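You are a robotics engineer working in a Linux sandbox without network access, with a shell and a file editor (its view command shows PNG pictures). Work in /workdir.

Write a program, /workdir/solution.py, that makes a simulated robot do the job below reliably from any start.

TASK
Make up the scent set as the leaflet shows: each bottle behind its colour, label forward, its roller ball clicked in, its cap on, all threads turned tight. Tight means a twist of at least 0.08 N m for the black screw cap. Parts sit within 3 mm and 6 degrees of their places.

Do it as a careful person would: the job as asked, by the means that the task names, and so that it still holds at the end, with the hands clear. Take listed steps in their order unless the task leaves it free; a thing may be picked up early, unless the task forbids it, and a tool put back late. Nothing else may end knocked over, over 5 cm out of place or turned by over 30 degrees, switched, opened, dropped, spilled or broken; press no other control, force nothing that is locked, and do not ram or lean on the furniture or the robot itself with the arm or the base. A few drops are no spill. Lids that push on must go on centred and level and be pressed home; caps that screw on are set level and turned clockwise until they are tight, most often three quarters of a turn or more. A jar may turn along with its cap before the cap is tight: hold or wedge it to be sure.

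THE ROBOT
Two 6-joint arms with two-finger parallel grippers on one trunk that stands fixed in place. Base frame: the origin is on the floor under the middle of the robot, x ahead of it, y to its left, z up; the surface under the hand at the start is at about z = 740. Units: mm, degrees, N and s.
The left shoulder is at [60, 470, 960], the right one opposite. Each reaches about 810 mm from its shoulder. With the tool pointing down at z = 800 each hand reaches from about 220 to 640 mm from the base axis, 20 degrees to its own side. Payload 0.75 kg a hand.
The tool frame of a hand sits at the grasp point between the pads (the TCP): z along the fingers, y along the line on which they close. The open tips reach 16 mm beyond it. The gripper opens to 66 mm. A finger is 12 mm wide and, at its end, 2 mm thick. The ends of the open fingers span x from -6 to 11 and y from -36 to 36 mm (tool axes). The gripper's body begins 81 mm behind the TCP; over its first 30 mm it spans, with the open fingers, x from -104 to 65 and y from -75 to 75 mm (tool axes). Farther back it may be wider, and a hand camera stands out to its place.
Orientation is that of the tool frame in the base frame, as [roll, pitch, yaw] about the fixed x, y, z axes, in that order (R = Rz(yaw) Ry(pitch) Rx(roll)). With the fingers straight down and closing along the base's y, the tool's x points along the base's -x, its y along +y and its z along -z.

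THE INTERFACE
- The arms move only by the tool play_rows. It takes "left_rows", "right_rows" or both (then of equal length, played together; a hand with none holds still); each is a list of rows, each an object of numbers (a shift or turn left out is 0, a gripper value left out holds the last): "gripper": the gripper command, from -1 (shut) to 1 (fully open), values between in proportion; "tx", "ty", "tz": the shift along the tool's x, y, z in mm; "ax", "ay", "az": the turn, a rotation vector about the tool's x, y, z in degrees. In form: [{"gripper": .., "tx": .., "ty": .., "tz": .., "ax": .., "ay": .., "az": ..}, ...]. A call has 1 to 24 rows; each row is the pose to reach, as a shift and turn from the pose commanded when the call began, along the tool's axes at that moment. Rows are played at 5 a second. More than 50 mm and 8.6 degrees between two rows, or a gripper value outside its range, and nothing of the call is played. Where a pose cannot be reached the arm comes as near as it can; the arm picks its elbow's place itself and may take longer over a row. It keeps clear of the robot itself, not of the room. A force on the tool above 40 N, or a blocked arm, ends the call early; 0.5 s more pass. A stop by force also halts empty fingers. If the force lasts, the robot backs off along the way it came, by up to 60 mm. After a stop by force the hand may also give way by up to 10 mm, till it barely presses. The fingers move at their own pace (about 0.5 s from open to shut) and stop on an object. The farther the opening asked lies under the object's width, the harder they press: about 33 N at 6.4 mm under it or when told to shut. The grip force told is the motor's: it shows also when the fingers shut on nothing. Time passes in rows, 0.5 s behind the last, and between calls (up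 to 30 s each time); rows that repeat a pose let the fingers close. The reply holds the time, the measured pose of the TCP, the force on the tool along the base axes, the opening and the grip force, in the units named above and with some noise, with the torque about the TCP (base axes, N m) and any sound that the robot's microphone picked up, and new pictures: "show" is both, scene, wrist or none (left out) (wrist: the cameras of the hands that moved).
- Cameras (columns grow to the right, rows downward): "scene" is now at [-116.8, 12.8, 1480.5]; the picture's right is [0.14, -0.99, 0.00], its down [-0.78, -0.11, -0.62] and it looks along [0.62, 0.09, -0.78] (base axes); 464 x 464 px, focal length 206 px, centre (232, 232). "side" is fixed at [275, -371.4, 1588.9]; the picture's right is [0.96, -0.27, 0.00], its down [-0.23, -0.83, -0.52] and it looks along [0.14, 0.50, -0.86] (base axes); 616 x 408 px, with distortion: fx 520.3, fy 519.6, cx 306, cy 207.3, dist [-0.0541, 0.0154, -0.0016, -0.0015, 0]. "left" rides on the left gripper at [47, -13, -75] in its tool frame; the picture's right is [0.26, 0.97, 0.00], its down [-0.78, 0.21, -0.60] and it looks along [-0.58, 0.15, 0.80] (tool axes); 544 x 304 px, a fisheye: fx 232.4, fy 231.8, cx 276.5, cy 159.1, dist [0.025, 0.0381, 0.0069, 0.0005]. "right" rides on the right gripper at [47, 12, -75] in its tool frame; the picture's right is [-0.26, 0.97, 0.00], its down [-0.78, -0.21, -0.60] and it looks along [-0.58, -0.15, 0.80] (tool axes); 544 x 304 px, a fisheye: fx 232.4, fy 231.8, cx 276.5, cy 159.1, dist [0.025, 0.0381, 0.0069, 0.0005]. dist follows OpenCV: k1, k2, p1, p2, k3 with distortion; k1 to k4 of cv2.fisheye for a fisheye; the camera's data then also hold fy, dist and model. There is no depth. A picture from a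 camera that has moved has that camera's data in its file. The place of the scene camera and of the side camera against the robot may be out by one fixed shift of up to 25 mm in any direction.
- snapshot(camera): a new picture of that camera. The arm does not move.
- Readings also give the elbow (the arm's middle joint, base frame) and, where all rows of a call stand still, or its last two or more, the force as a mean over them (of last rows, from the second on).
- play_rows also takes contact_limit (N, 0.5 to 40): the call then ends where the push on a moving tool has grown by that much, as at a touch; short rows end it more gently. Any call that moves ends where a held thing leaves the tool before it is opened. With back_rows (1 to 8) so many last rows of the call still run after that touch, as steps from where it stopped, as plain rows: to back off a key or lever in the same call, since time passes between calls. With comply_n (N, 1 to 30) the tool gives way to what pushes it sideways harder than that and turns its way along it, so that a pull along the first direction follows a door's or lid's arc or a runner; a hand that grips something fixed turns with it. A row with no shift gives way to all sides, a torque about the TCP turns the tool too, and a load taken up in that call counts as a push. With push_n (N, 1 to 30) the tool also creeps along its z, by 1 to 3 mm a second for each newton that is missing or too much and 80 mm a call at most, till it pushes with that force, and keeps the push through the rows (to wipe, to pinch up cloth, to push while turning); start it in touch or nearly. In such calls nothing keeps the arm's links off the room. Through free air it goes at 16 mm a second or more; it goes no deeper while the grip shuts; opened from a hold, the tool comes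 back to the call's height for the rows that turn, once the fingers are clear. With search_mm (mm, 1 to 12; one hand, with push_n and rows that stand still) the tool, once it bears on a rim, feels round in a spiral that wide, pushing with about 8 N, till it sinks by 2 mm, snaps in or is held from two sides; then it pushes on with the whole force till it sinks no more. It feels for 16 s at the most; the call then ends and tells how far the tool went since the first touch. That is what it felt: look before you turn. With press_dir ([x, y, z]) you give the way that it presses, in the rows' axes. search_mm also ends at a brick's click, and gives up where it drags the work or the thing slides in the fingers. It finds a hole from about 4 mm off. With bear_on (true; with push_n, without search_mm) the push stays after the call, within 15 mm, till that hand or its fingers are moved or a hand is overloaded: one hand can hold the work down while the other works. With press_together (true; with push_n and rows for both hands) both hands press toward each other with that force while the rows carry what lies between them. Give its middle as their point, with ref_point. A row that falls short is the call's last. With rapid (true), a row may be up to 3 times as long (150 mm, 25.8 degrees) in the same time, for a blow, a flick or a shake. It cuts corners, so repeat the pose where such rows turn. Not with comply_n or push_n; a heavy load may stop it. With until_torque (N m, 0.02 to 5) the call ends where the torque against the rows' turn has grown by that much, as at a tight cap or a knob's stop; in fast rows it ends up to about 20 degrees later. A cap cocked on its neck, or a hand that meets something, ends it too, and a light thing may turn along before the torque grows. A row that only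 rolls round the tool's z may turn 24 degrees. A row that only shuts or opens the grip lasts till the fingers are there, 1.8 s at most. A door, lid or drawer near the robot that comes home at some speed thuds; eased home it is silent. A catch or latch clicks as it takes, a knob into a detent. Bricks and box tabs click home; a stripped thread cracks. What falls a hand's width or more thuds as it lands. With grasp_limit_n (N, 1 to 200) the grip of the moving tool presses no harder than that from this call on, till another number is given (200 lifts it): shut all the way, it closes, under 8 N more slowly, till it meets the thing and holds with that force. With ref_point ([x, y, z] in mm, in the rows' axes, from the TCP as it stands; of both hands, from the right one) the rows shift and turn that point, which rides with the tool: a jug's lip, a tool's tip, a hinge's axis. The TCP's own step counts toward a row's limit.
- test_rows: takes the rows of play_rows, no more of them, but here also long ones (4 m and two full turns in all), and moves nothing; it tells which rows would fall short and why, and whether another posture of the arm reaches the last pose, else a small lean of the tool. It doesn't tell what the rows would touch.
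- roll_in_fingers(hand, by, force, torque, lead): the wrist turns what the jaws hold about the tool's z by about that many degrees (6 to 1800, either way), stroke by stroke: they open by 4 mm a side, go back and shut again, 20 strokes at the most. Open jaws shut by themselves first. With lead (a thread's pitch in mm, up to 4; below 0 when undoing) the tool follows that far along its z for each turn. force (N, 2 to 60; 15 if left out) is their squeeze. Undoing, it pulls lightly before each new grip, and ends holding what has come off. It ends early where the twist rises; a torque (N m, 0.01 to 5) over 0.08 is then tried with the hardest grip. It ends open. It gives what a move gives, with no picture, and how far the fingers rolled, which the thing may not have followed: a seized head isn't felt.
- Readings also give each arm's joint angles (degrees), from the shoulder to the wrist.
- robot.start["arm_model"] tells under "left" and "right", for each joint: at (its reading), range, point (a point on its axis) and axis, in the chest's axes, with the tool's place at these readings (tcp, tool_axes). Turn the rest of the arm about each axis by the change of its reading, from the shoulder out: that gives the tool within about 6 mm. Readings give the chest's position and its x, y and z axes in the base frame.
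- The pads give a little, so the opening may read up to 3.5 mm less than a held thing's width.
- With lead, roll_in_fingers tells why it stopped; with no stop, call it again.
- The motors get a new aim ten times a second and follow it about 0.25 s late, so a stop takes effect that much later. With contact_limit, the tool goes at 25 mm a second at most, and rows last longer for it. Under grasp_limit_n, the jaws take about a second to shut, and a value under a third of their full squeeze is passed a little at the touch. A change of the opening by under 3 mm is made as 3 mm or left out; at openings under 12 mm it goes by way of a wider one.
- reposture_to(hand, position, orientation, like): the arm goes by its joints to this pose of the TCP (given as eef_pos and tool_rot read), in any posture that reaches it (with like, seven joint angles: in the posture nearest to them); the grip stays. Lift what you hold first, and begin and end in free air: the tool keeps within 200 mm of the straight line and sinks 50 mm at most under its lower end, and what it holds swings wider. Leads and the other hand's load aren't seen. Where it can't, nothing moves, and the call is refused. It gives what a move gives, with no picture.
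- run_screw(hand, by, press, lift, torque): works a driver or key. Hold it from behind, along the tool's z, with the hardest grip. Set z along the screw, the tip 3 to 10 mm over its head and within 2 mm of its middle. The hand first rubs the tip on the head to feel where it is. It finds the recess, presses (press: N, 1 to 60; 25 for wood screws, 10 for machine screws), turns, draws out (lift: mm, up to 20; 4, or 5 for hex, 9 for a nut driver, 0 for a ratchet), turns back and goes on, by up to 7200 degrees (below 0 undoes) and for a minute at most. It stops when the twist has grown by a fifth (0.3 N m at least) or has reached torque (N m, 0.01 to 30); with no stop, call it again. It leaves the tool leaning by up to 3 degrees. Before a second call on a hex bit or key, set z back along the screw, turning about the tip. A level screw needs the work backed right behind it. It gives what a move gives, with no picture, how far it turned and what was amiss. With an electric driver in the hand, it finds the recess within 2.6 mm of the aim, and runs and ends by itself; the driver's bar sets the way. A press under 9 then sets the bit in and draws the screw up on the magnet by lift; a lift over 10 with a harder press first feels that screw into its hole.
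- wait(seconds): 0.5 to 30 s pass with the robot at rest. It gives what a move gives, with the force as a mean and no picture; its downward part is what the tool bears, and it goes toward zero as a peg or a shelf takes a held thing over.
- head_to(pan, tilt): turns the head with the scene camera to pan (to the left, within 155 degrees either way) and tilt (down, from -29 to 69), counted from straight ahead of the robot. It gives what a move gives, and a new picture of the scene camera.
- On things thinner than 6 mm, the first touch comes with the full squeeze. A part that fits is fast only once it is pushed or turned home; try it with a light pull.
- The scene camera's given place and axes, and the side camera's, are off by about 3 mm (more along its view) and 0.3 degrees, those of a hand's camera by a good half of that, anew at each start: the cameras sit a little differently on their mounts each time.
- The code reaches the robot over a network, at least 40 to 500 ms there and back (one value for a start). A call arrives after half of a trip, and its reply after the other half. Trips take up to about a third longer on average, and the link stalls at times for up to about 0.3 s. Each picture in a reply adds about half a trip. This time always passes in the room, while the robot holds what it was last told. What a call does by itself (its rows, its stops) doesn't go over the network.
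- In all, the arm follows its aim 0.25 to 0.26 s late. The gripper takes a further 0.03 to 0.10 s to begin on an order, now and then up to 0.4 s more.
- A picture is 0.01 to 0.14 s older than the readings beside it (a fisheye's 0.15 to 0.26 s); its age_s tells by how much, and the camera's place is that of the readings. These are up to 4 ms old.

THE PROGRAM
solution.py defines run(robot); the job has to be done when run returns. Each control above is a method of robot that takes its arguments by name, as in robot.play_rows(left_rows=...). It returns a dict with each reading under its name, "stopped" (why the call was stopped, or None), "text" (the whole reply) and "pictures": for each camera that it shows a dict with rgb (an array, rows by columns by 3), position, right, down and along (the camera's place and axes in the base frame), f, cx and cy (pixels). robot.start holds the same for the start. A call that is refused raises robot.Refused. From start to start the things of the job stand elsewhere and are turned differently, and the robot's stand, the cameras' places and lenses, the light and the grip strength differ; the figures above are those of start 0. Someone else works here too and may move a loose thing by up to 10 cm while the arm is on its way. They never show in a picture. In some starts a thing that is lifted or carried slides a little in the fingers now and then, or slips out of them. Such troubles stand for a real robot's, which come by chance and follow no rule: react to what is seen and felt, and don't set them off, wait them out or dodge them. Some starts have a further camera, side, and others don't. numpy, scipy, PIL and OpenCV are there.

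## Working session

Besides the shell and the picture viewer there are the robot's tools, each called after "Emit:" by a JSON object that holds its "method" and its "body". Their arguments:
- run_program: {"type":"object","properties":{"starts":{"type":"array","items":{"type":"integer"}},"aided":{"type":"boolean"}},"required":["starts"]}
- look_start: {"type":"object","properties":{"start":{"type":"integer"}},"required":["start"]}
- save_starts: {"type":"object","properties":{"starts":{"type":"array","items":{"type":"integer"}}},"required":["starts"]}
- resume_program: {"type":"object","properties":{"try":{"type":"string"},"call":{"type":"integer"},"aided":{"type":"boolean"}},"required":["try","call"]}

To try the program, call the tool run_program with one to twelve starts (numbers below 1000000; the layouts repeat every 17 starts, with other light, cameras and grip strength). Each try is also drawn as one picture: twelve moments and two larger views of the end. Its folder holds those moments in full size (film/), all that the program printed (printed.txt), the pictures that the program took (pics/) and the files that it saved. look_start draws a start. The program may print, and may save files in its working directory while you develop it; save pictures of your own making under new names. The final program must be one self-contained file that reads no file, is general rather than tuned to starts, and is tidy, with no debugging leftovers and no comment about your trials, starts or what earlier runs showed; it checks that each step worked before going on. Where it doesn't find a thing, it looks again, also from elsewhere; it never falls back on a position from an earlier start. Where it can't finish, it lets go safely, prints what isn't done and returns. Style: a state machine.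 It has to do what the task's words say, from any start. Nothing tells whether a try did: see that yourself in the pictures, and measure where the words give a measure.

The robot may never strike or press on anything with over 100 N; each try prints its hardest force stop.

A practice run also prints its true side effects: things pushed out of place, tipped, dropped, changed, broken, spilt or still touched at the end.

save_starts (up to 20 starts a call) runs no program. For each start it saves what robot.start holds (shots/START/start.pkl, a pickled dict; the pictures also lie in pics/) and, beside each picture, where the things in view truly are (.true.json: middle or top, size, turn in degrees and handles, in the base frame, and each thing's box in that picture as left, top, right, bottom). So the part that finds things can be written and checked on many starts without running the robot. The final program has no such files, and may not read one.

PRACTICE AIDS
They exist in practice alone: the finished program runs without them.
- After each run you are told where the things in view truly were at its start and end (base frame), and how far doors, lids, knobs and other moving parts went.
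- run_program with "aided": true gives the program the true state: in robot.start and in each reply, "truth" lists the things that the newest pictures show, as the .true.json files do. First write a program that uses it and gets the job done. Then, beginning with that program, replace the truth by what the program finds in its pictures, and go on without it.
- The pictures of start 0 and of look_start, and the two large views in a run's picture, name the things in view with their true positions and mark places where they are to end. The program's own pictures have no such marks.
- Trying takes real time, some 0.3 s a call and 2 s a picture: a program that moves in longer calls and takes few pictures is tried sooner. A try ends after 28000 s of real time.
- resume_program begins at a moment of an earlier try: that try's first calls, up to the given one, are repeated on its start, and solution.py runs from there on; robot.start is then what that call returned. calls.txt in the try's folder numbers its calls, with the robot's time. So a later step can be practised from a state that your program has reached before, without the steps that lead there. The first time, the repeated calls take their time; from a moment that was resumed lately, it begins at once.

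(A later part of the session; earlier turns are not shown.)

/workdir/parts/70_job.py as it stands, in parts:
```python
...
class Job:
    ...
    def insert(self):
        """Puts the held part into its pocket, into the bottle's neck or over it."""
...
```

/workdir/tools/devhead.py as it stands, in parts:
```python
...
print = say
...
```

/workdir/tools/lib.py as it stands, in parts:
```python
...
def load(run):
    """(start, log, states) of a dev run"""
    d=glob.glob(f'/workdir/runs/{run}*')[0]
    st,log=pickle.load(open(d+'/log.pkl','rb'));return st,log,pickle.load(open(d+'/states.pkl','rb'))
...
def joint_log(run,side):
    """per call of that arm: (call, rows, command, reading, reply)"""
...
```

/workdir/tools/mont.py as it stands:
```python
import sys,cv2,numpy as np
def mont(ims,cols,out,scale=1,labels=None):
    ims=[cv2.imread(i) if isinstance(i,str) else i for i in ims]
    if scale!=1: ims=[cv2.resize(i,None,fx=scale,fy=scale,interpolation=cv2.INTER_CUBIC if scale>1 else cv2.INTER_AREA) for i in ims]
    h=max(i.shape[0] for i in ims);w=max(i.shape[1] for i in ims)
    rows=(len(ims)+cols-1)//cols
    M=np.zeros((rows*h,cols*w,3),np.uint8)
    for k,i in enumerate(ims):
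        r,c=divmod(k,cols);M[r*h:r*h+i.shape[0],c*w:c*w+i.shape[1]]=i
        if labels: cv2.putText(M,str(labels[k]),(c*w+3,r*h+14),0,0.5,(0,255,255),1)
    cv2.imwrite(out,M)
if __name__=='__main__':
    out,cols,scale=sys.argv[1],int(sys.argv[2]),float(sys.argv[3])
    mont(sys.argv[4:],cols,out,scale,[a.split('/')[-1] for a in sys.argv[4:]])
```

```bash
cd /workdir && ls runs | tail -30; ls runs/024*; cat tools/lib.py | head -120; cat tools/t_ins.py
```

```text
006_start5
007_start5
008_start14
009_start14
010_start10
010_start13
010_start14
010_start15
010_start16
010_start4
010_start6
010_start7
010_start8
010_start9
011_start0
012_start0
013_start0
014_start0
014_start14
015_start0
016_start0
016_start1
017_start1
018_start1
019_start1
020_start1
021_start1
022_start1
023_start1
024_start1
calls.txt
film
film.png
log.pkl
out.txt
pics
printed.txt
solution.py
states.pkl
import pickle,sys,time,types,glob,json,os
sys.path.insert(0,'/workdir/tools')
from mont import mont
for _f in sorted(glob.glob('/workdir/parts/*.py')):
    exec(compile(open(_f).read(),_f,'exec'))
np.set_printoptions(precision=2,suppress=True,linewidth=170)
def fake(n): return types.SimpleNamespace(start=pickle.load(open(f'/workdir/shots/{n}/start.pkl','rb')))
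def truth(n):
    out=[]
    for f in sorted(glob.glob(f'/workdir/shots/{n}/pics/*.true.json')):
        for t in json.load(open(f))['things']:
            if not any(o['name']==t['name'] and o['centre']==t['centre'] for o in out): out.append(t)
    return out
def canvas(view,s=2,gain=None):
    im=view.rgb[...,::-1].astype(np.float32)
    im=np.clip(im*(gain or min(2.5,0.6/view.exposure)),0,255).astype(np.uint8)
    return cv2.resize(im,None,fx=s,fy=s,interpolation=cv2.INTER_CUBIC)
def dots(im,view,P,col=(0,0,255),s=2,r=0):
    for p in (view.project(np.asarray(P,float))+0.5)*s-0.5:
        x,y=int(round(p[0])),int(round(p[1]))
        if 0<=x<im.shape[1] and 0<=y<im.shape[0]:
            if r: cv2.circle(im,(x,y),r,col,-1)
            else: im[y,x]=col
def draw(im,view,shape,T,col=(0,0,255),s=2,sp=1.0,r=0):
    for P,N,c in shape.edges(T,view.eye,sp): dots(im,view,P,col,s,r)
def kept(run):
    out=[]
    for k in pickle.load(open(glob.glob(f'/workdir/runs/{run}*/keep.pkl')[0],'rb')):
        v=View(k['picture']);v.T=k['T'];v.tag=k['tag'];v.toolT=k['tool'];v.width=k['width'];v.truth=k['truth'];out.append(v)
    return out
def crop(im,view,P,half,s):
    c=((view.project(np.array(P,float))+.5)*s).astype(int)
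    im=cv2.copyMakeBorder(im,600,600,600,600,0);return im[c[1]+600-half:c[1]+600+half,c[0]+600-half:c[0]+600+half].copy()
def replay(n,run='010'):
    """views of a survey run, with the run's final calibration"""
    d=glob.glob(f'/workdir/runs/{run}_start{n}')[0]
    st,log=pickle.load(open(d+'/log.pkl','rb'));P,cal=pickle.load(open(d+'/survey.pkl','rb'))
    r=types.SimpleNamespace(start=st);arms={s:Arm(r,s) for s in('left','right')}
    for a,(o,e) in zip(arms.values(),cal): a.offsets,a.eye=o,e
    V=[];tr=list(st['truth'])
    for k,kw,d in log:
        if 'time' in d:
            for a in arms.values(): a.read(d)
        if k=='snapshot':
            c=kw['camera'];V.append(View(d['pictures'][c],arms.get(c)))
            for t in d['truth']:
                if 'centre' in t and not any(o['name']==t['name'] and norm(np.array(o['centre'])-t['centre'])<5 for o in tr): tr.append(t)
    g=(P['block'][:3,3]-[t for t in tr if 'marble' in t['name']][0]['centre'])*[1,1,0]
    for t in tr: t['p']=np.array(t['centre'])+g
    return r,arms,P,V,tr
def showfit(shape,T,view,free,s=4,half=140,floor=-1e9):
    im=canvas(view,s);im[cv2.resize(free,None,fx=s,fy=s,interpolation=0)==0]//=2
    for P,N,c in shape.edges(T,view.eye,2.5*norm(T[:3,3]-view.eye)/view.focal[0]):
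        off,vis,f=view.find_edges(P,N,c,2,free);ok=f&(abs(off)<1)&(P[:,2]>floor)
        for m,col in((ok,(0,255,0)),(f&~ok,(0,255,255)),(vis&~f,(0,0,255))):
            if m.any(): dots(im,view,P[m],col,s,1)
    return crop(im,view,np.vstack(shape.corners(T)).mean(0)[None][0],half,s)
def load(run):
    """(start, log, states) of a dev run"""
    d=glob.glob(f'/workdir/runs/{run}*')[0]
    st,log=pickle.load(open(d+'/log.pkl','rb'));return st,log,pickle.load(open(d+'/states.pkl','rb'))
def thaw(blob):
    import io
    names={'robot':None,**{k.name:k for k in [*BOTTLES.values(),ROLLER,CAP]},**{n:v for n,v in globals().items() if isinstance(v,type)}}
    u=pickle.Unpickler(io.BytesIO(blob));u.persistent_load=names.get;return u.load()
def job_at(run,call):
    st,log,S=load(run);return thaw([s for s in S if s[0]<=call][-1][2]),log
def view_at(job,log,call):
    """the View of the snapshot that was call number `call` (1-based)"""
    for k,kw,d in log[max(0,call-3):call]:
        if 'left_eef_pos' in d:
            for a in job.arms: a.read(d)
    k,kw,d=log[call-1];c=kw['camera'];return View(d['pictures'][c],dict(zip(('left','right'),job.arms)).get(c))
def joint_log(run,side):
    """per call of that arm: (call, rows, command, reading, reply)"""
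    st,log,S=load(run);arm=Arm(types.SimpleNamespace(start=st),side);C=arm.forward(arm.reading);cq=arm.reading.copy();out=[]
    for i,(k,kw,d) in enumerate(log):
        if side+'_rows' not in kw: continue
        r=kw[side+'_rows'][-1];C=C@pose([r.get(x,0) for x in('tx','ty','tz')],rot([r.get(x,0) for x in('ax','ay','az')]));arm.read(d)
        if d['stopped']: C=arm.forward(arm.reading)
        cq=arm.refine(C,arm.reading);out.append((i+1,len(kw[side+'_rows']),cq,arm.reading.copy(),d))
    return out
import sys; sys.path.insert(0,'/workdir/tools')
from lib import *
run=sys.argv[1]; ims=[]
st,log,S=load(run)
def near(d,name,p):
    ts=[t for t in d.get('truth',[]) if name in t['name'] and 'centre' in t]
    return min(ts,key=lambda t:norm(np.array(t['centre'])-p)) if ts else None
for call in map(int,sys.argv[2:]):
    job=thaw([s for s in S if s[0]<call][-1][2]); v=view_at(job,log,call); hand=job.hand
    hand.see_held(v); job.see_block(v); b=job.bench.stacks[job.colour][0]; job.see_part(b,v,1.5)
    T=v.tool@hand.in_hand; d=log[call-1][2]
    tb=near(d,job.colour,b.middle); tr=near(d,job.kind.name.split()[0],T[:3,3]); tk=near(d,'marble',T[:3,3])
    est=apply(T,Z*job.kind.height/2)-b.middle; tru=np.array(tr['centre'])-tb['centre']
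    print(call,job.colour,'est',est,'true',tru,'err',est-tru,'tilt est',round(angle_between(T[:3,2],Z),1),'true',tr['tilt'],'| bottle-block err',(b.middle-apply(job.bench.block,-Z*17))-(np.array(tb['centre'])-tk['centre']), 'cam heading',round(heading_of(v.tool[:3,0])))
    free=job.bench.sights(b,[v],job.hidden_by_load(v))[0][1]
    ims.append(showfit(job.kind.shape.outlined_by('any'),T,v,v.free,s=5,half=170)); ims.append(showfit(b.kind.shape,b.T,v,free,s=5,half=170))
cv2.imwrite('/workdir/v/a.png',np.hstack([np.vstack(ims[i:i+2]) for i in range(0,len(ims),2)]))
```

```bash
cd /workdir && sed -n 1,140p runs/024_start1/out.txt | cut -c1-170
```

```text
[0] == orient None t=0 real 0
[3] board 0.41
[3] == locate_block None t=6 real 7
[4] locate None 0.29 [496.  94. 782.] 155.0
[6] match 0.61 [-22.5 -12.5   0.    0.    0.    0. ]
[6] block 1 [-0.4   0.06 -0.03 -1.63 -0.48 -0.33] [483.51  90.68 786.72]
[8] block 2 [-0.46  0.1  -0.04 -1.49 -0.43 -0.34] [483.34  90.24 786.35]
[10] block 3 [-0.35  0.07 -0.1  -1.79 -0.09 -0.09] [482.92  91.97 786.16]
[13] match 0.62 [-10.   -25.     0.    -0.54   1.3    1.99]
[13] block 4 [ 0.58 -0.07 -0.33 -0.08 -2.62  1.84] [481.42  90.13 786.24]
[15] block 5 [ 0.63 -0.01 -0.37 -0.53 -2.64  2.11] [482.93  88.89 785.9 ]
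[17] block 6 [ 0.62  0.05 -0.39 -0.59 -2.74  2.03] [483.32  89.   785.67]
[17] == choose None t=34 real 45
[17] == take_stock None t=34 real 45
[24] found cap [ 418.85 -221.96  767.7 ] 0 [ 0. -3.]
[24] found cap [ 468.53 -236.9   768.38] 0 [ 0. -3.]
[24] found cap [ 519.57 -228.02  769.1 ] 0 [ 0. -3.]
[24] found cap [ 569.83 -243.18  768.94] 0 [ 0. -2.]
[24] found roller ball [ 432.39 -156.33  768.41] 0 [0.]
[24] found roller ball [ 476.24 -158.91  769.33] 0 [0.]
[24] found roller ball [ 564.15 -165.76  767.95] 0 [0.]
[24] found roller ball [ 519.87 -162.85  767.93] 0 [0.]
[33] found pink bottle [480.88 271.62 788.53] 0 [ 0.55 -1.    0.   -0.77]
[33] found green bottle [566.24 190.52 789.59] 0 [ 1.   -0.64  0.   -1.  ]
[33] found purple bottle [475.31 195.79 790.02] 0 [ 0.61 -0.7   0.   -1.  ]
[33] found orange bottle [571.98 265.84 789.05] 0 [ 1.81 -1.    0.   -0.58]
[33] == choose None t=69 real 91
[33] == slide_block None t=69 real 91
[36]   block 0.97 [-0.22  0.4   0.36 -0.   -0.   -0.03]
[41]   drag 1 24 [468.46  85.38 150.5 ] 785.97 16.68 4.63 0.92 [-1.32  1.1  -0.4 ]
[43]   drag 3 24 [452.21  81.02 147.37] 785.84 16.87 5.65 0.94 [-1.26  1.61 -0.69]
[45]   drag 4 24 [435.43  73.98 143.72] 785.7 18.86 5.95 0.95 [-1.64  2.18 -0.47]
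[47]   drag 6 24 [404.82  60.96 136.91] 785.74 32.15 4.79 0.96 [-0.97  3.78 -0.45]
[49]   drag 9 24 [381.61  56.04 129.18] 784.81 21.63 4.61 0.88 [-0.11  6.46 -0.73]
[51]   drag 11 24 [368.12  52.91 125.42] 782.7 20.3 5.2 0.95 [ 0.39  5.29 -0.87]
[53]   drag 13 24 [342.41  35.84 118.17] 782.03 32.38 4.28 0.82 [-1.43  8.03 -0.47]
[55]   drag 16 24 [325.97  24.76 111.71] 781.21 19.97 4.91 0.84 [-3.81 10.74 -2.46]
[57]   drag 17 24 [321.71  18.14 112.18] 779.44 8.93 6.27 0.9 [-2.34  7.08  0.04]
[59]   drag 18 24 [301.25   2.15 103.89] 777.39 26.78 5.53 0.92 [-1.44  5.96 -0.25]
[61]   drag 21 24 [289.17  -7.24  97.51] 776.26 17.83 6.42 0.92 [-0.61  4.5  -0.22]
[63]   drag 22 24 [275.71 -15.72  93.6 ] 775.46 16.42 6.91 0.94 [-0.32  2.78  0.11]
[65]   drag 23 24 [272.22 -18.06  92.8 ] 774.32 2.28 8.21 0.93 [ 0.08  2.38 -0.21]
[67]   drag 23 24 [273.51 -17.86  93.02] 774.01 0.33 9.66 0.95 [ 0.29  2.35 -0.28]
[69]   drag 23 24 [273.31 -17.91  93.1 ] 774.26 0.33 11.08 0.94 [ 0.22  2.28 -0.21]
[71]   drag 23 24 [273.23 -18.52  92.94] 774.09 0.5 12.44 0.92 [ 0.11  2.21 -0.31]
[73]   drag 23 24 [273.2  -18.1   93.03] 774.1 0.13 13.84 0.95 [ 0.08  2.39 -0.29]
[75]   drag 23 24 [268.68 -21.36  92.55] 774.07 5.35 14.55 0.96 [-0.18  3.1  -0.21]
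[80] match 0.77 [ 0.    0.    0.    0.55  1.06 -0.01]
[80] block 1 [-0.2   0.13 -0.06 -1.96 -0.61 -0.16] [269.91 -21.94 774.02]
[82] block 2 [-0.21  0.11 -0.04 -1.94 -0.61 -0.18] [269.47 -21.94 773.93]
[84] block 3 [-0.21  0.09 -0.   -1.94 -0.61 -0.15] [269.52 -21.67 773.79]
[87] match 0.76 [ 0.    2.5   0.    0.51  0.28 -0.  ]
[87] block 4 [ 0.83 -0.13  0.05 -0.85 -3.06  2.93] [267.5  -20.72 773.69]
[89] block 5 [ 0.84 -0.12  0.06 -0.84 -3.    2.96] [266.96 -20.77 773.57]
[91] block 6 [ 0.83 -0.1   0.02 -0.81 -2.94  2.97] [267.01 -20.76 773.46]
[91] == choose None t=148 real 268
[91] == examine pink t=148 real 268
[94]   see pink bottle 0.99 [-1.42 -0.7   1.73 -0.    0.   -0.78]
[94] examine [ 1.55 -1.    0.   -0.77]
[94] == fetch pink t=156 real 277
[96]   see pink bottle 0.95 [ 0.11 -1.06  0.39 -0.   -0.    1.66]
[100] took pink bottle left 27.0 [19.59 -0.18 54.96] [19.71  0.   55.02]
[101] == insert pink t=168 real 292
[106]   held 0.78 0.78 [ 0.03 -0.42  2.1   0.44 -0.67  0.67]
[106]   block 0.88 [ 0.39  0.5  -0.26  0.   -0.   -0.36]
[110]   above [-0.39 -0.48  0.43]
[111]   dipped [-0.97 -0.79 24.15] 9.7
[112]   above [-0.04 -0.19 -0.39]
[113]   dipped [ 0.18 -0.27 24.22] 11.6
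[114]   above [-0.57  0.33  0.5 ]
[115]   dipped [-0.82  1.15 18.1 ] 5.1
[115] == seat_bottle pink t=192 real 331
[121]   see pink bottle 0.93 [ 0.32  0.34  0.8  -0.   -0.   -0.21]
[121] == choose pink t=198 real 345
[121] == fetch green t=198 real 345
[124]   see green bottle 1.0 [-1.39 -0.51  1.11  0.   -0.    2.42]
[134] took green bottle left 27.0 [-0.58 -0.38 59.7 ] [ 1.  0. 59.]
[135] == insert green t=221 real 374
[138]   held 0.79 0.92 [ 0.53 -1.32 -1.28  1.15 -0.17 -1.17]
[138]   block 0.87 [-0.7  -0.43  0.16 -0.    0.    0.52]
[140]   above [ 0.4  -0.58  1.96]
[141]   dipped [-0.16 -0.84 23.36] 7.8
[145]   above [ 0.38 -0.18 -1.03]
[146]   dipped [ 1.43 -0.71 25.46] 10.0
[153]   above [ 0.19 -0.88  0.77]
[154]   dipped [-2.01  0.88 17.94] 3.7
[154] == seat_bottle green t=252 real 427
[160]   see green bottle 0.88 [ 0.12  0.67  0.5  -0.    0.    0.5 ]
[160] == choose green t=258 real 441
[160] == fetch purple t=258 real 441
[163]   see purple bottle 0.98 [-0.5   0.13  0.51  0.   -0.    4.42]
[166] took purple bottle left 27.0 [ 1.82  0.1  59.94] [ 1.  0. 59.]
[167] == insert purple t=272 real 460
[170]   held 0.85 0.85 [-0.3  -0.23 -0.96  0.12  0.03 -0.34]
[170]   block 0.92 [ 0.22  0.11  0.43 -0.   -0.   -0.16]
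[175]   above [-0.06  0.51 -0.19]
[176]   dipped [-1.07  0.74 16.71] 4.4
[176] == seat_bottle purple t=289 real 491
[182]   see purple bottle 0.93 [ 0.18  0.12  0.86 -0.   -0.    0.29]
[182] == choose purple t=295 real 502
[182] == fetch orange t=295 real 502
[185]   see orange bottle 1.0 [-2.58 -0.26  0.72  0.   -0.    4.15]
[189] took orange bottle left 27.0 [ 0.14 -0.02 60.23] [ 1.  0. 59.]
[190] == insert orange t=310 real 522
[193]   held 0.99 0.99 [-0.05 -0.27 -0.96  0.3   0.08 -0.16]
[193]   block 0.92 [-0.54 -0.04  0.46 -0.   -0.   -0.18]
[194]   above [-0.44  0.56  0.42]
[195]   dipped [-1.48  0.83 17.82] 4.7
[195] == seat_bottle orange t=321 real 540
[201]   see orange bottle 0.96 [ 0.06  0.24  0.83 -0.   -0.   -0.35]
[201] == choose orange t=328 real 553
[201] == fetch pink t=328 real 553
[204]   see roller ball 0.74 [-1.11 -0.62 -0.22  0.   -0.    0.  ]
[209] took roller ball right 14.3 [ 0.69  0.01 25.18] [ 1.  -0.  26.5]
[210] == insert pink t=343 real 577
[212]   held 0.35 0.52 [ 3.38 -0.14  1.72  0.09  6.2   0.  ]
[212]   block 0.88 [ 0.46 -1.06 -0.27  0.    0.    0.2 ]
[212]   see pink bottle 0.67 [-0.1  -0.3  -0.33 -0.   -0.    0.98]
[218]   above [-0.11  0.16 -1.06]
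[219]   dipped [-0.23 -0.7   4.68] 7.8
[219] == click_roller pink t=357 real 600
[220]   press [-0.03  0.09 -0.01] 5.3 
[221]   press [ 0.37  0.29 -0.11] 14.6 
[222]   press [ 0.41  0.07 -0.4 ] 20.4 
[223]   press [-1.52 -4.53 -9.91] 14.3 
[224]   press [-1.4  -4.76 -9.91] 20.0 
[225]   press [-1.37 -5.   -9.91] 25.5 
[226]   press [-1.23 -5.1  -9.9 ] 31.5 
[227]   press [-1.02 -5.3  -9.7 ] 37.3 
[231]   block 0.94 [ 0.01  0.8  -0.07  0.    0.   -0.04]
[231]   see pink bottle 0.45 [ 0.43 -0.47 -0.1   0.   -0.    0.12]
[231]   on bottle 0.46 [-0.34 -0.12 -1.33  0.   -0.   -0.  ] bottle [ 0.22  0.05  0.46 -0.   -0.    0.77]
[231] Trouble in click_roller: the roller ball has not clicked in
[231] == recover pink t=369 real 632
[232] == choose pink t=371 real 634
[232] == click_roller pink t=371 real 634
[234]   block 0.99 [ 0.03  0.66 -0.28  0.   -0.    0.03]
[234]   see pink bottle 0.79 [-0.14 -0.25  0.01 -0.   -0.    0.44]
[234]   on bottle 0.9 [-0.2  -0.37  1.12  0.   -0.    0.  ] bottle [ 0.08 -0.21  0.48 -0.   -0.    1.21]
[237]   took 14.3 [ 0.67 -0.04 25.75] [  61.48   22.86  101.49   -0.55   56.06 -160.  ]
```

```bash
cd /workdir && sed -n 140,330p runs/024_start1/out.txt | cut -c1-150
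```

```text
[237]   took 14.3 [ 0.67 -0.04 25.75] [  61.48   22.86  101.49   -0.55   56.06 -160.  ]
[238]   press [-0.12 -0.24 -0.12] 7.2 
[239] HEARD snap
[239]   press [-0.16 -0.33 -1.36] 11.8 snap
[243]   block 0.97 [ 0.22  0.12 -0.45  0.   -0.   -0.01]
[243]   see pink bottle 0.79 [-0.54 -0.68  0.04  0.   -0.   -1.55]
[243]   on bottle 0.94 [ 0.02  0.01 -0.34 -0.   -0.   -0.  ] bottle [-0.46 -0.89  0.52 -0.   -0.   -0.34]
[243] == choose pink t=386 real 660
[243] == fetch green t=386 real 660
[246]   see roller ball 0.88 [-1.04 -0.74 -0.49  0.   -0.    0.  ]
[251] took roller ball right 14.3 [ 1.83 -0.04 27.41] [ 1.   0.  26.5]
[252] == insert green t=402 real 684
[254]   held 0.7 0.7 [-0.01 -0.01  0.17  0.06 -0.72 -0.02]
[254]   block 1.0 [-0.26 -0.79  0.15  0.    0.   -0.06]
[254]   see green bottle 0.9 [ 0.07 -0.37 -0.23 -0.   -0.   -1.71]
[255]   above [ 0.22 -0.63 -0.57]
[256]   dipped [-0.32 -2.15  1.41] 3.8
[256] == click_roller green t=409 real 698
[257]   press [ 0.1  0.  -0.1] 6.5 
[258]   press [ 0.03  0.65 -0.58] 13.9 
[259]   press [ 0.22  0.71 -1.09] 19.9 
[260]   press [-0.14 -0.37 -4.25] 21.6 
[261] HEARD snap
[261]   press [ 0.04 -0.22 -5.76] 26.4 snap
[265]   block 0.87 [ 0.17  0.57  0.37  0.   -0.   -0.04]
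[265]   see green bottle 0.76 [-0.46 -1.11 -0.18  0.   -0.    1.62]
[265]   on bottle 0.66 [ 0.06 -0.06 -0.47  0.    0.    0.  ] bottle [-0.27 -0.82  0.09 -0.   -0.    0.41]
[265] == choose green t=418 real 721
[265] == fetch purple t=418 real 721
[267]   see roller ball 0.96 [-0.41  0.36 -0.08  0.    0.    0.  ]
[270] took roller ball right 14.6 [ 5.2   0.02 27.34] [ 3.81 -0.   26.2 ]
[271] == insert purple t=427 real 735
[273]   held 0.53 0.53 [-1.04  0.05 -0.    0.02 -0.31 -0.01]
[273]   block 0.97 [-0.16 -0.63 -0.13 -0.    0.    0.15]
[273]   see purple bottle 0.79 [ 0.12 -1.29 -0.29  0.   -0.   -3.93]
[276]   above [-0.53  0.24  0.63]
[277]   dipped [-1.02 -0.77 -0.11] 5.1
[277] == click_roller purple t=438 real 758
[278]   press [ 0.23  0.45 -0.17] 5.6 
[279]   press [ 0.31  0.69 -0.26] 13.0 
[280] HEARD snap
[280]   press [ 0.49  0.61 -1.5 ] 17.4 snap
[284]   block 0.98 [-0.39  0.14  0.43  0.   -0.   -0.09]
[284]   see purple bottle 0.41 [-0.41 -0.1  -0.14  0.   -0.   -0.96]
[284]   on bottle 0.78 [-0.26  0.1  -0.41 -0.   -0.    0.  ] bottle [ 0.3  -1.18  0.56 -0.   -0.   -3.64]
[284] == choose purple t=444 real 773
[284] == fetch orange t=444 real 773
[286]   see roller ball 0.95 [-0.95  0.63  0.19 -0.    0.    0.  ]
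[290] took roller ball right 14.6 [ 6.7  -0.02 26.28] [ 7.1  0.  26.7]
[291] == insert orange t=456 real 791
[293]   held 0.79 0.79 [-0.02  0.02  0.09 -0.01 -0.26 -0.  ]
[293]   block 0.95 [-0.49 -0.32 -0.1  -0.    0.   -0.23]
[293]   see orange bottle 0.79 [ 0.06 -1.49 -0.6   0.    0.   -0.55]
[302]   above [ 1.17 -1.07  0.32]
[303]   dipped [ 2.25 -0.95  6.34] 8.8
[310]   above [-0.63  0.02  0.97]
[311]   dipped [-0.79 -0.55  6.23] 8.2
[313]   above [0.11 0.3  1.8 ]
[314]   dipped [0.13 0.09 6.35] 7.4
[314] Trouble in insert: the roller ball does not go into its place
[314] == recover orange t=492 real 850
[315] == insert orange t=494 real 853
[317]   held 0.65 0.65 [ 0.04  0.03  0.04 -0.06 -0.37  0.04]
[317]   block 0.95 [-0.17 -0.13 -0.12 -0.    0.    0.06]
[317]   see orange bottle 0.76 [ 0.21  0.63  0.04  0.    0.   -0.31]
[318]   above [-0.13  0.34 -0.51]
[319]   dipped [-0.48  0.27  6.16] 8.8
[321]   above [0.3  0.47 0.83]
[322]   dipped [0.67 0.44 6.22] 9.1
[323]   above [ 0.31 -0.08  1.7 ]
[324]   dipped [0.53 0.16 6.37] 8.2
[324] Trouble in insert: the roller ball does not go into its place
[324] == recover orange t=506 real 873
[325] == insert orange t=508 real 876
[327]   held 0.6 0.6 [ 0.04  0.04 -0.01 -0.04 -0.14  0.02]
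[327]   block 0.89 [-0.11  0.01 -0.08 -0.    0.   -0.28]
[327]   see orange bottle 0.81 [ 0.03  0.21 -0.16  0.    0.    0.05]
[330]   above [-0.07  0.13  1.34]
[331]   dipped [0.15 0.77 6.41] 9.2
[340]   above [ 0.75  0.37 -1.16]
[341]   dipped [1.2  0.99 6.15] 7.8
[350]   above [-0.08 -0.34 -0.1 ]
[351]   dipped [-0.14  0.41  6.13] 8.6
[351] Trouble in insert: the roller ball does not go into its place
[351] == recover orange t=542 real 939
[352] == set_down orange t=543 real 943
[354]   held 0.62 0.62 [ 0.17 -0.04  0.06  0.12 -0.14 -0.13]
[357]   above [-1.04 -0.19 -1.3 ]
[358]   dipped [0.32 0.47 0.59] 8.6
[361] == choose orange t=557 real 969
[361] == fetch orange t=557 real 969
[363]   see roller ball 1.0 [ 0.94 -0.69  0.06  0.   -0.    0.  ]
[366] took roller ball right 14.6 [ 4.04 -0.01 26.53] [ 3.81 -0.   26.2 ]
[367] == insert orange t=566 real 981
[369]   held 0.78 0.78 [-0.06 -0.19 -0.05  0.17 -0.21 -0.08]
[369]   block 0.96 [ 0.72  0.71 -0.08 -0.    0.    0.4 ]
[369]   see orange bottle 0.8 [-0.12  0.34  0.15  0.   -0.   -1.63]
[371]   above [-0.15 -0.04 -0.4 ]
[372]   dipped [-0.22 -0.19  5.79] 7.3
[373]   above [-0.09  0.15  0.4 ]
[374]   dipped [0.04 0.01 5.4 ] 4.3
[376]   above [-0.45  0.07  0.37]
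[377]   dipped [-0.79 -1.41 -0.35] 2.6
[377] == click_roller orange t=582 real 1010
[378]   press [ 0.92  0.69 -0.06] 5.2 
[379]   press [ 0.82  0.59 -0.56] 10.7 
[380] HEARD snap
[380]   press [ 0.6  -0.24 -1.92] 16.4 snap
[384]   block 0.98 [ 0.1  -0.15  0.01 -0.   -0.    0.17]
[384]   see orange bottle 0.68 [ 0.03  0.14 -0.03 -0.   -0.    2.85]
[384]   on bottle 0.89 [-0.04 -0.35 -0.62  0.    0.    0.  ] bottle [0.27 0.08 0.22 0.   0.   0.06]
[384] == choose orange t=589 real 1025
[384] == fetch pink t=589 real 1025
[386]   see cap 0.95 [-0.28 -0.09  0.18  0.   -0.   -0.  ]
[390] took cap right 23.4 [ 0.84  0.14 31.4 ] [ 1. -0. 31.]
[391] == insert pink t=599 real 1043
[393]   held 0.9 0.9 [-0.07 -0.1  -0.41 -0.36  0.84 -0.01]
[393]   block 0.89 [ 0.47 -0.23 -0.14  0.    0.   -0.09]
[393]   see pink bottle 0.81 [-0.35  0.   -0.06  0.   -0.   -2.06]
[400]   above [ 0.12 -0.14  0.16]
[401]   dipped [-0.82 -1.39  5.84] 3.6
[404] == screw_cap pink t=618 real 1085
[406]   block 1.0 [ 0.01  0.61 -0.35  0.   -0.   -0.01]
[406]   see pink bottle 0.56 [ 1.09  1.22  0.04 -0.   -0.    4.78]
[406]   on bottle 0.93 [-0.51 -0.21  6.96 -0.   -0.   -0.  ] bottle [ 0.28  0.33  0.5  -0.   -0.    2.38]
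[409]   took 23.4 [ 0.28 -0.09 31.92] [  61.6    22.51  100.47   -0.54   57.75 -159.79]
[415] == screw_cap pink t=643 real 1137
[419]   block 0.97 [-0.19  0.16 -0.29  0.   -0.    0.08]
[419]   see pink bottle 0.31 [-0.2  -0.08  0.01 -0.   -0.   -2.89]
[419]   on bottle 0.98 [-0.4  -0.37  5.16 -0.    0.   -0.  ] bottle [ 0.28  0.33  0.5  -0.   -0.    2.38]
[422]   took 23.9 [ 1.27  0.06 31.63] [  61.38   22.45  101.12   -0.03   56.92 -160.16]
[428] == screw_cap pink t=678 real 1196
[432]   block 1.0 [ 0.15 -0.1  -0.22  0.   -0.   -0.02]
[432]   see pink bottle 0.44 [-1.41 -1.14  0.05  0.    0.   -2.73]
[432]   on bottle 0.96 [-0.87 -0.84  2.71  0.    0.    0.  ] bottle [ 0.28  0.33  0.5  -0.   -0.    2.38]
[435]   took 23.4 [-0.27  0.1  30.99] [  61.26   22.63  101.57   -0.06   55.88 -160.27]
[438] STOPPED play_rows stopped in row 12 (right hand): the torque grew by the amount asked; the commanded pose is now the measured one
[439] STOPPED play_rows stopped in row 3 (right hand): the torque grew by the amount asked; the commanded pose is now the measured one
[440] STOPPED play_rows stopped in row 3 (right hand): the torque grew by the amount asked; the commanded pose is now the measured one
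[441] STOPPED play_rows stopped in row 3 (right hand): the torque grew by the amount asked; the commanded pose is now the measured one
[442] STOPPED play_rows stopped in row 4 (right hand): the torque grew by the amount asked; the commanded pose is now the measured one
[443] STOPPED play_rows stopped in row 3 (right hand): the torque grew by the amount asked; the commanded pose is now the measured one
[447] == screw_cap pink t=720 real 1284
[451]   block 0.94 [ 0.02 -0.88 -0.22  0.   -0.   -0.01]
[451]   see pink bottle 0.5 [-1.43 -0.5  -0.06 -0.    0.    1.78]
[451]   on bottle 0.92 [-0.51 -0.18 -1.06 -0.   -0.   -0.  ] bottle [ 0.28  0.33  0.5  -0.   -0.    2.38]
[456]   took 23.4 [ 0.29  0.08 31.97] [  61.55   22.01  103.33   -0.73   53.33 -161.21]
[458] STOPPED play_rows stopped in row 3 (right hand): the torque grew by the amount asked; the commanded pose is now the measured one
[459] STOPPED play_rows stopped in row 3 (right hand): the torque grew by the amount asked; the commanded pose is now the measured one
[460] STOPPED play_rows stopped in row 4 (right hand): the torque grew by the amount asked; the commanded pose is now the measured one
[461] STOPPED play_rows stopped in row 4 (right hand): the torque grew by the amount asked; the commanded pose is now the measured one
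[462] STOPPED play_rows stopped in row 4 (right hand): the torque grew by the amount asked; the commanded pose is now the measured one
[463] STOPPED play_rows stopped in row 7 (right hand): the held thing left the tool; the commanded pose is now the measured one
[463] Trouble in screw_cap: the right arm fell short: stopped in row 7 (right hand): the held thing left the tool; the commanded pose is now the measu
[463] == recover pink t=751 real 1333
[466] == choose pink t=756 real 1342
[466] == screw_cap pink t=756 real 1342
[468]   block 0.98 [-0.12  0.21  0.12  0.   -0.    0.12]
[468]   see pink bottle 0.56 [-0.07 -0.27  0.01  0.   -0.   -8.02]
[468]   on bottle 0.98 [-0.25 -0.68 -0.74  0.    0.    0.  ] bottle [ 0.21  0.07  0.51 -0.   -0.   -5.65]
[471]   took 23.4 [-0.56  0.33 31.04] [  61.13   21.97  103.52    0.05   52.88 -157.78]
[473] STOPPED play_rows stopped in row 3 (right hand): the torque grew by the amount asked; the commanded pose is now the measured one
[474] STOPPED play_rows stopped in row 4 (right hand): the torque grew by the amount asked; the commanded pose is now the measured one
[475] STOPPED play_rows stopped in row 6 (right hand): the held thing left the tool; the commanded pose is now the measured one
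[475] Trouble in screw_cap: the right arm fell short: stopped in row 6 (right hand): the held thing left the tool; the commanded pose is now the measu
[475] == recover pink t=770 real 1370
[478] == choose pink t=774 real 1379
[478] == screw_cap pink t=774 real 1379
[480]   block 0.91 [ 0.1   0.05  0.2   0.   -0.    0.03]
[480]   see pink bottle 0.69 [ 2.05  0.6  -0.06 -0.   -0.   -1.4 ]
[480]   on bottle 0.84 [-0.95 -0.9   2.08  0.    0.   -0.  ] bottle [ 2.27  0.67  0.45 -0.   -0.   -7.05]
[483]   took 23.4 [-0.36  0.39 31.42] [  60.85   21.89  102.86    0.47   53.81 -158.77]
[485] STOPPED play_rows stopped in row 3 (right hand): the torque grew by the amount asked; the commanded pose is now the measured one
[486] STOPPED play_rows stopped in row 3 (right hand): the torque grew by the amount asked; the commanded pose is now the measured one
[487] STOPPED play_rows stopped in row 3 (right hand): the torque grew by the amount asked; the commanded pose is now the measured one
[488] STOPPED play_rows stopped in row 3 (right hand): the torque grew by the amount asked; the commanded pose is now the measured one
[489] STOPPED play_rows stopped in row 5 (right hand): the held thing left the tool; the commanded pose is now the measured one
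[489] Trouble in screw_cap: the right arm fell short: stopped in row 5 (right hand): the held thing left the tool; the commanded pose is now the measu
[489] == recover pink t=789 real 1410
[492] == choose pink t=792 real 1418
[492] == screw_cap pink t=792 real 1418
[494]   block 0.86 [-0.02  0.2   0.15  0.   -0.   -0.1 ]
[494]   see pink bottle 0.56 [-2.09  0.03  0.03  0.    0.    5.44]
[494]   on bottle 1.0 [-0.21 -0.36 -0.75  0.    0.   -0.  ] bottle [ 0.18  0.69  0.48 -0.   -0.   -1.61]
[497]   took 23.4 [ 0.03  0.33 31.47] [  60.96   22.76  102.      0.7    54.9  -158.08]
[499] STOPPED play_rows stopped in row 9 (right hand): the held thing left the tool; the commanded pose is now the measured one
[499] Trouble in screw_cap: the right arm fell short: stopped in row 9 (right hand): the held thing left the tool; the commanded pose is now the measu
[499] == recover pink t=804 real 1438
[502] == choose pink t=808 real 1445
[502] == screw_cap pink t=808 real 1445
[504]   block 0.91 [ 0.13 -0.19  0.23  0.   -0.    0.04]
```

```bash
cd /workdir && cat > /tmp/a.py <<'E'
import sys; sys.path.insert(0,'/workdir/tools')
from lib import *
J=joint_log('024','right')
for c,n,cq,rq,d in J:
    if 409<=c<=415 or 423<=c<=428 or 436<=c<=446 or 457<=c<=463:
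        turn = Rotation.from_euler("xyz", d["right_tool_rot"], degrees=True).as_matrix()
        print(c,n,'t',d['time'],'cmd6 %.1f read6 %.1f'%(cq[5],rq[5]),'twist %.2f'%(-turn[:,2]@d['right_wrist_torque']),'fz',d['right_wrist_force'][2],'z %.1f'%d['right_eef_pos'][2],'w',d['right_width'],(d['stopped'] or '')[:20])
st,log,S=load('024')
print(log[437][2]['text'])
E
python3 /tmp/a.py; grep -n "twist" runs/024_start1/out.txt | head -20; grep -n "==" runs/024_start1/out.txt | tail -5; tail -5 runs/024_start1/out.txt
```

```text
409 2 t 626.7 cmd6 -162.8 read6 -162.8 twist -0.05 fz 0.6 z 851.1 w 23.4 
410 2 t 627.7 cmd6 -162.7 read6 -163.0 twist 0.03 fz 7.2 z 851.0 w 23.4 
411 24 t 634.8 cmd6 29.3 read6 28.7 twist 0.11 fz 4.5 z 849.5 w 23.4 
412 17 t 638.8 cmd6 157.3 read6 156.6 twist 0.10 fz 3.4 z 848.4 w 23.4 
413 2 t 639.9 cmd6 156.6 read6 156.6 twist -0.06 fz 0.0 z 848.4 w 23.4 
414 2 t 641.1 cmd6 156.7 read6 156.7 twist 0.00 fz -1.7 z 848.4 w 37.2 
415 5 t 642.7 cmd6 156.5 read6 156.8 twist -0.03 fz -7.4 z 890.1 w 37.2 
423 2 t 662.0 cmd6 -163.0 read6 -163.1 twist 0.02 fz 6.3 z 848.6 w 23.9 
424 24 t 669.9 cmd6 29.1 read6 28.7 twist 0.08 fz 2.4 z 847.3 w 23.9 
425 17 t 673.9 cmd6 157.1 read6 156.5 twist 0.09 fz -0.8 z 846.8 w 23.9 
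426 2 t 674.9 cmd6 156.7 read6 156.6 twist -0.03 fz -0.1 z 846.8 w 23.9 
427 2 t 676.0 cmd6 156.7 read6 156.5 twist -0.02 fz -2.8 z 846.8 w 38.0 
428 5 t 677.6 cmd6 156.7 read6 156.5 twist -0.01 fz -7.8 z 892.5 w 38.0 
436 2 t 697.0 cmd6 -163.1 read6 -163.3 twist -0.02 fz 7.4 z 845.2 w 23.4 
437 24 t 705.2 cmd6 29.1 read6 28.6 twist 0.12 fz 8.2 z 843.9 w 23.4 
438 17 t 708.9 cmd6 111.4 read6 111.4 twist -0.06 fz 0.0 z 843.0 w 23.4 stopped in row 12 (r
439 7 t 710.0 cmd6 114.9 read6 114.9 twist -0.07 fz 0.8 z 843.0 w 23.7 stopped in row 3 (ri
440 7 t 711.6 cmd6 129.3 read6 129.3 twist -0.01 fz -0.5 z 843.3 w 22.9 stopped in row 3 (ri
441 5 t 712.7 cmd6 133.0 read6 133.0 twist -0.11 fz 0.5 z 843.4 w 22.1 stopped in row 3 (ri
442 4 t 714.0 cmd6 143.0 read6 143.0 twist -0.08 fz 1.2 z 843.7 w 20.0 stopped in row 4 (ri
443 3 t 715.2 cmd6 147.6 read6 147.6 twist 0.03 fz -0.2 z 844.0 w 16.9 stopped in row 3 (ri
444 3 t 716.8 cmd6 157.0 read6 156.9 twist 0.05 fz 1.0 z 845.8 w 0.0 
445 2 t 717.9 cmd6 157.0 read6 156.8 twist 0.02 fz -1.1 z 845.9 w 0.0 
446 2 t 718.9 cmd6 157.0 read6 156.9 twist -0.01 fz -0.3 z 846.0 w 13.8 
457 2 t 742.1 cmd6 -164.0 read6 -164.2 twist 0.05 fz 6.9 z 841.9 w 23.4 
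458 24 t 743.2 cmd6 -158.9 read6 -158.9 twist -0.02 fz 0.6 z 841.8 w 23.9 stopped in row 3 (ri
459 24 t 744.4 cmd6 -151.3 read6 -151.3 twist -0.05 fz -0.7 z 841.8 w 23.9 stopped in row 3 (ri
460 24 t 745.7 cmd6 -139.7 read6 -139.7 twist -0.17 fz -0.5 z 841.8 w 23.4 stopped in row 4 (ri
461 24 t 747.0 cmd6 -129.8 read6 -129.8 twist -0.12 fz -0.4 z 841.7 w 23.7 stopped in row 4 (ri
462 24 t 748.3 cmd6 -119.7 read6 -119.7 twist -0.17 fz 0.6 z 841.7 w 23.4 stopped in row 4 (ri
463 24 t 751.2 cmd6 -69.4 read6 -69.4 twist -0.00 fz 0.3 z 842.4 w 0.0 stopped in row 7 (ri
time: 708.9
left_eef_pos: [325.7, 431.7, 993.7]
left_tool_rot: [-177.2, -0.4, -179.2]
left_wrist_force: [3.0, -0.3, 0.4]
left_wrist_torque: [0.04, 0.23, -0.03]
left_width: 41.1
left_grasp_force: 0.1
left_joint angles: [6.0, -15.5, 0.0, 119.4, 3.0, 76.3, 6.2]
left_elbow: [37.0, 471.9, 1265.1]
right_eef_pos: [258.4, -112.9, 843.0]
right_tool_rot: [-176.8, 0.9, 129.1]
right_wrist_force: [0.5, 2.2, 0.0]
right_wrist_torque: [0.06, 0.02, -0.06]
right_width: 23.4
right_grasp_force: 25.7
right_joint angles: [60.7, 23.2, 0.0, 101.3, 0.5, 58.8, 111.4]
right_elbow: [144.8, -319.1, 1212.0]
right joints allow a turn about the tool's z of: [60.0, -280.0]
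chest position: [-0.1, 0.0, 960.0]
chest axes: [[1.0, 0.0, 0.0], [0.0, 1.0, 0.0], [0.0, 0.0, 1.0]]
head pan, tilt: [-3.3, 46.6]
stopped in row 12 (right hand): the torque grew by the amount asked; the commanded pose is now the measured one
424:[634]   twist 1.75 0.18 [ 0.08  0.04 -0.06 -0.03  0.23  1.75]
425:[635]   twist -1.77 0.12 [-0.01  0.05 -0.07  0.26  0.4   1.23]
708:[994]   twist 2.18 0.15 [0.05 0.01 0.01 0.09 0.01 2.18]
709:[995]   twist -1.02 0.17 [ 0.05 -0.03  0.13  0.07 -0.1   1.98]
710:[996]   twist -4.29 0.07 [0.02 0.01 0.05 0.21 0.06 1.71]
942:[1341] == choose orange t=2266 real 4334
943:[1341] == screw_cap orange t=2266 real 4334
956:[1358] == recover orange t=2292 real 4378
957:[1361] == choose orange t=2295 real 4385
958:[1361] == finish orange t=2295 real 4385
[1361] == finish orange t=2295 real 4385
[1362] Not done for the pink bottle: screwing its cap tight.
[1362] Not done for the green bottle: screwing its cap tight.
[1362] Not done for the purple bottle: screwing its cap tight.
[1362] Not done for the orange bottle: screwing its cap tight.
```

```bash
cd /workdir && ls -la --time-style=full-iso runs/010_start*/log.pkl | awk '{print $7,$9}'; ls -la --time-style=full-iso runs/010_start*/solution.py | awk '{print $7,$9}'; nproc
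```

```text
12:51:14.124868926 runs/010_start10/log.pkl
12:51:16.397484582 runs/010_start13/log.pkl
12:51:03.491317330 runs/010_start14/log.pkl
12:51:09.533137182 runs/010_start15/log.pkl
12:51:14.564663131 runs/010_start16/log.pkl
12:51:41.461552469 runs/010_start4/log.pkl
12:51:02.580419087 runs/010_start6/log.pkl
12:51:25.581965471 runs/010_start7/log.pkl
12:50:48.036418474 runs/010_start8/log.pkl
12:50:57.664977883 runs/010_start9/log.pkl
12:49:41.022164604 runs/010_start10/solution.py
12:49:43.357789785 runs/010_start13/solution.py
12:49:43.487990138 runs/010_start14/solution.py
12:49:23.906852472 runs/010_start15/solution.py
12:49:42.521933297 runs/010_start16/solution.py
12:50:00.404962768 runs/010_start4/solution.py
12:49:23.790668769 runs/010_start6/solution.py
12:50:00.333095766 runs/010_start7/solution.py
12:49:24.847475125 runs/010_start8/solution.py
12:49:24.931493485 runs/010_start9/solution.py
2
```

```bash
cd /workdir && grep -l roll_in_fingers runs/*/calls.txt; for f in $(grep -l roll_in_fingers runs/*/calls.txt); do grep -B1 -A1 roll_in_fingers $f | cut -c1-260 | head -20; done; ls exp; cat exp/e9.py | head -60
```

```text
base.py
common.py
e1.py
e2.py
e3.py
e4.py
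e5.py
e6.py
e7.py
e8.py
e9.py
resume.py
stop.py

def truth_of(robot, name, near):
    ts = [t for t in robot.last.get("truth") or [] if name in t["name"] and "centre" in t]
    t = min(ts, key=lambda t: norm(np.array(t["centre"]) - near)) if ts else None
    return t and {k: v for k, v in t.items() if k not in ("size", "name")}

def experiment(job, robot):
    hand = job.hand; arm = hand.arm; bench = job.bench; bottle = bench.stacks[job.colour][0]
    target = bench.place_for(CAP, job.colour)
    E6 = np.eye(6)[5]
    def tell(): v = hand.look(); say(truth_of(robot, "cap", target[:3, 3] + Z * 20), truth_of(robot, "pink", target[:3, 3])); return v
    def see(v):
        T, s = CAP.shape.outlined_by("any").fit(hand.in_hand, [(v.in_hand(), v.free)], [3, 3, 1.5, 1, 1, 1], (12, 6, 3, 2), PINCH); say("in tool", T[:3, 3], s); return T
    arm.rest(36)
    arm.follow(list(np.linspace(arm.q, arm.q - E6 * 300, 40)[1:])); T = see(tell())
    goal = arm.T @ pose(T[:3, 3] * [1, 1, 0])
    arm.settle(goal, T[:3, 3] * [0, 0, 1], 0.6, 2.0); see(tell())
    arm.rest(0); say(arm.width, arm.grip_force); hand.in_hand = see(tell())
    step, n = 5.0, 0; arm.play([arm.command + E6 * 7 * k for k in range(1, 8)])
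    for i in range(90):
        c = arm.command + E6 * step
        d = arm.play([c, c])
        lag = (arm.command - arm.reading)
        say(i, (arm.T @ hand.in_hand)[:3, 3] - target[:3, 3], arm.force, arm.torque, d.get("heard"), lag, arm.q[5])
        if lag[5] > 0.8: step = 3.0; n += 1
        if i % 8 == 7 or n: tell()
        if n > 30 or arm.q[5] > 165: break
    tell()
```

```bash
cd /workdir && grep -c "search_mm" runs/*/calls.txt | grep -v ":0"; grep -c "push_n" runs/*/calls.txt | grep -v ":0"; head -3 runs/024_start1/calls.txt | cut -c1-200; cat > /tmp/a.py <<'E'
import sys; sys.path.insert(0,'/workdir/tools')
from lib import *
for f in sorted(glob.glob('runs/0[012]*/log.pkl')):
    if '010_' in f or '024' in f: continue
    try: st,log=pickle.load(open(f,'rb'))
    except Exception as e: print(f,e); continue
    for i,(k,kw,d) in enumerate(log):
        if 'push_n' in kw or k not in('play_rows','snapshot'):
            print(f[5:15],i+1,k,{a:b for a,b in kw.items() if 'rows' not in a and a not in('position','orientation','like')},d.get('time'),d.get('text','').split('\n')[-1][:260])
E
python3 /tmp/a.py | head -40
```

```text
1 2.6 s play_rows
2 5.5 s play_rows
3 5.7 s snapshot
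runs/003_start0/log.pkl too many values to unpack (expected 2)
runs/004_start5/log.pkl too many values to unpack (expected 2)
runs/004_start9/log.pkl too many values to unpack (expected 2)
runs/005_start5/log.pkl too many values to unpack (expected 2)
runs/006_start5/log.pkl too many values to unpack (expected 2)
012_start0 3 wait {'seconds': 0.5} 6.1 head pan, tilt: [8.1, 51.5]
012_start0 4 wait {'seconds': 0.5} 7.4 head pan, tilt: [8.1, 51.5]
012_start0 5 wait {'seconds': 0.5} 8.7 head pan, tilt: [8.1, 51.5]
012_start0 7 wait {'seconds': 0.5} 10.9 head pan, tilt: [8.1, 51.5]
012_start0 8 wait {'seconds': 0.5} 12.2 head pan, tilt: [8.1, 51.5]
012_start0 9 wait {'seconds': 0.5} 13.4 head pan, tilt: [8.1, 51.5]
012_start0 11 wait {'seconds': 0.5} 15.7 head pan, tilt: [8.1, 51.5]
012_start0 12 wait {'seconds': 0.5} 17.0 head pan, tilt: [8.1, 51.5]
012_start0 13 wait {'seconds': 0.5} 18.3 head pan, tilt: [8.1, 51.5]
012_start0 15 wait {'seconds': 0.5} 20.5 head pan, tilt: [8.1, 51.5]
012_start0 16 wait {'seconds': 0.5} 21.7 head pan, tilt: [8.1, 51.5]
012_start0 17 wait {'seconds': 0.5} 23.0 head pan, tilt: [8.1, 51.5]
012_start0 19 wait {'seconds': 0.5} 25.2 head pan, tilt: [8.1, 51.5]
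012_start0 20 wait {'seconds': 0.5} 26.5 head pan, tilt: [8.1, 51.5]
012_start0 21 wait {'seconds': 0.5} 27.8 head pan, tilt: [8.1, 51.5]
012_start0 23 wait {'seconds': 0.5} 30.0 head pan, tilt: [8.1, 51.5]
012_start0 24 wait {'seconds': 0.5} 31.3 head pan, tilt: [8.1, 51.5]
012_start0 25 wait {'seconds': 0.5} 32.5 head pan, tilt: [8.1, 51.5]
012_start0 27 wait {'seconds': 0.5} 34.9 head pan, tilt: [8.1, 51.5]
012_start0 28 wait {'seconds': 0.5} 36.2 head pan, tilt: [8.1, 51.5]
012_start0 29 wait {'seconds': 0.5} 37.4 head pan, tilt: [8.1, 51.5]
012_start0 31 wait {'seconds': 0.5} 39.7 head pan, tilt: [8.1, 51.5]
012_start0 32 wait {'seconds': 0.5} 41.0 head pan, tilt: [8.1, 51.5]
012_start0 33 wait {'seconds': 0.5} 42.2 head pan, tilt: [8.1, 51.5]
012_start0 35 wait {'seconds': 0.5} 48.5 head pan, tilt: [8.1, 51.5]
012_start0 36 wait {'seconds': 0.5} 49.8 head pan, tilt: [8.1, 51.5]
012_start0 37 wait {'seconds': 0.5} 51.0 head pan, tilt: [8.1, 51.5]
012_start0 39 wait {'seconds': 0.5} 53.2 head pan, tilt: [8.1, 51.5]
012_start0 40 wait {'seconds': 0.5} 54.5 head pan, tilt: [8.1, 51.5]
012_start0 41 wait {'seconds': 0.5} 55.8 head pan, tilt: [8.1, 51.5]
012_start0 43 wait {'seconds': 0.5} 58.0 head pan, tilt: [8.1, 51.5]
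012_start0 44 wait {'seconds': 0.5} 59.3 head pan, tilt: [8.1, 51.5]
012_start0 45 wait {'seconds': 0.5} 60.6 head pan, tilt: [8.1, 51.5]
012_start0 47 wait {'seconds': 0.5} 62.8 head pan, tilt: [8.1, 51.5]
012_start0 48 wait {'seconds': 0.5} 64.1 head pan, tilt: [8.1, 51.5]
```

```bash
cd /workdir && python3 /tmp/a.py | grep -v " wait " | head -30
```

```text
runs/003_start0/log.pkl too many values to unpack (expected 2)
runs/004_start5/log.pkl too many values to unpack (expected 2)
runs/004_start9/log.pkl too many values to unpack (expected 2)
runs/005_start5/log.pkl too many values to unpack (expected 2)
runs/006_start5/log.pkl too many values to unpack (expected 2)
```

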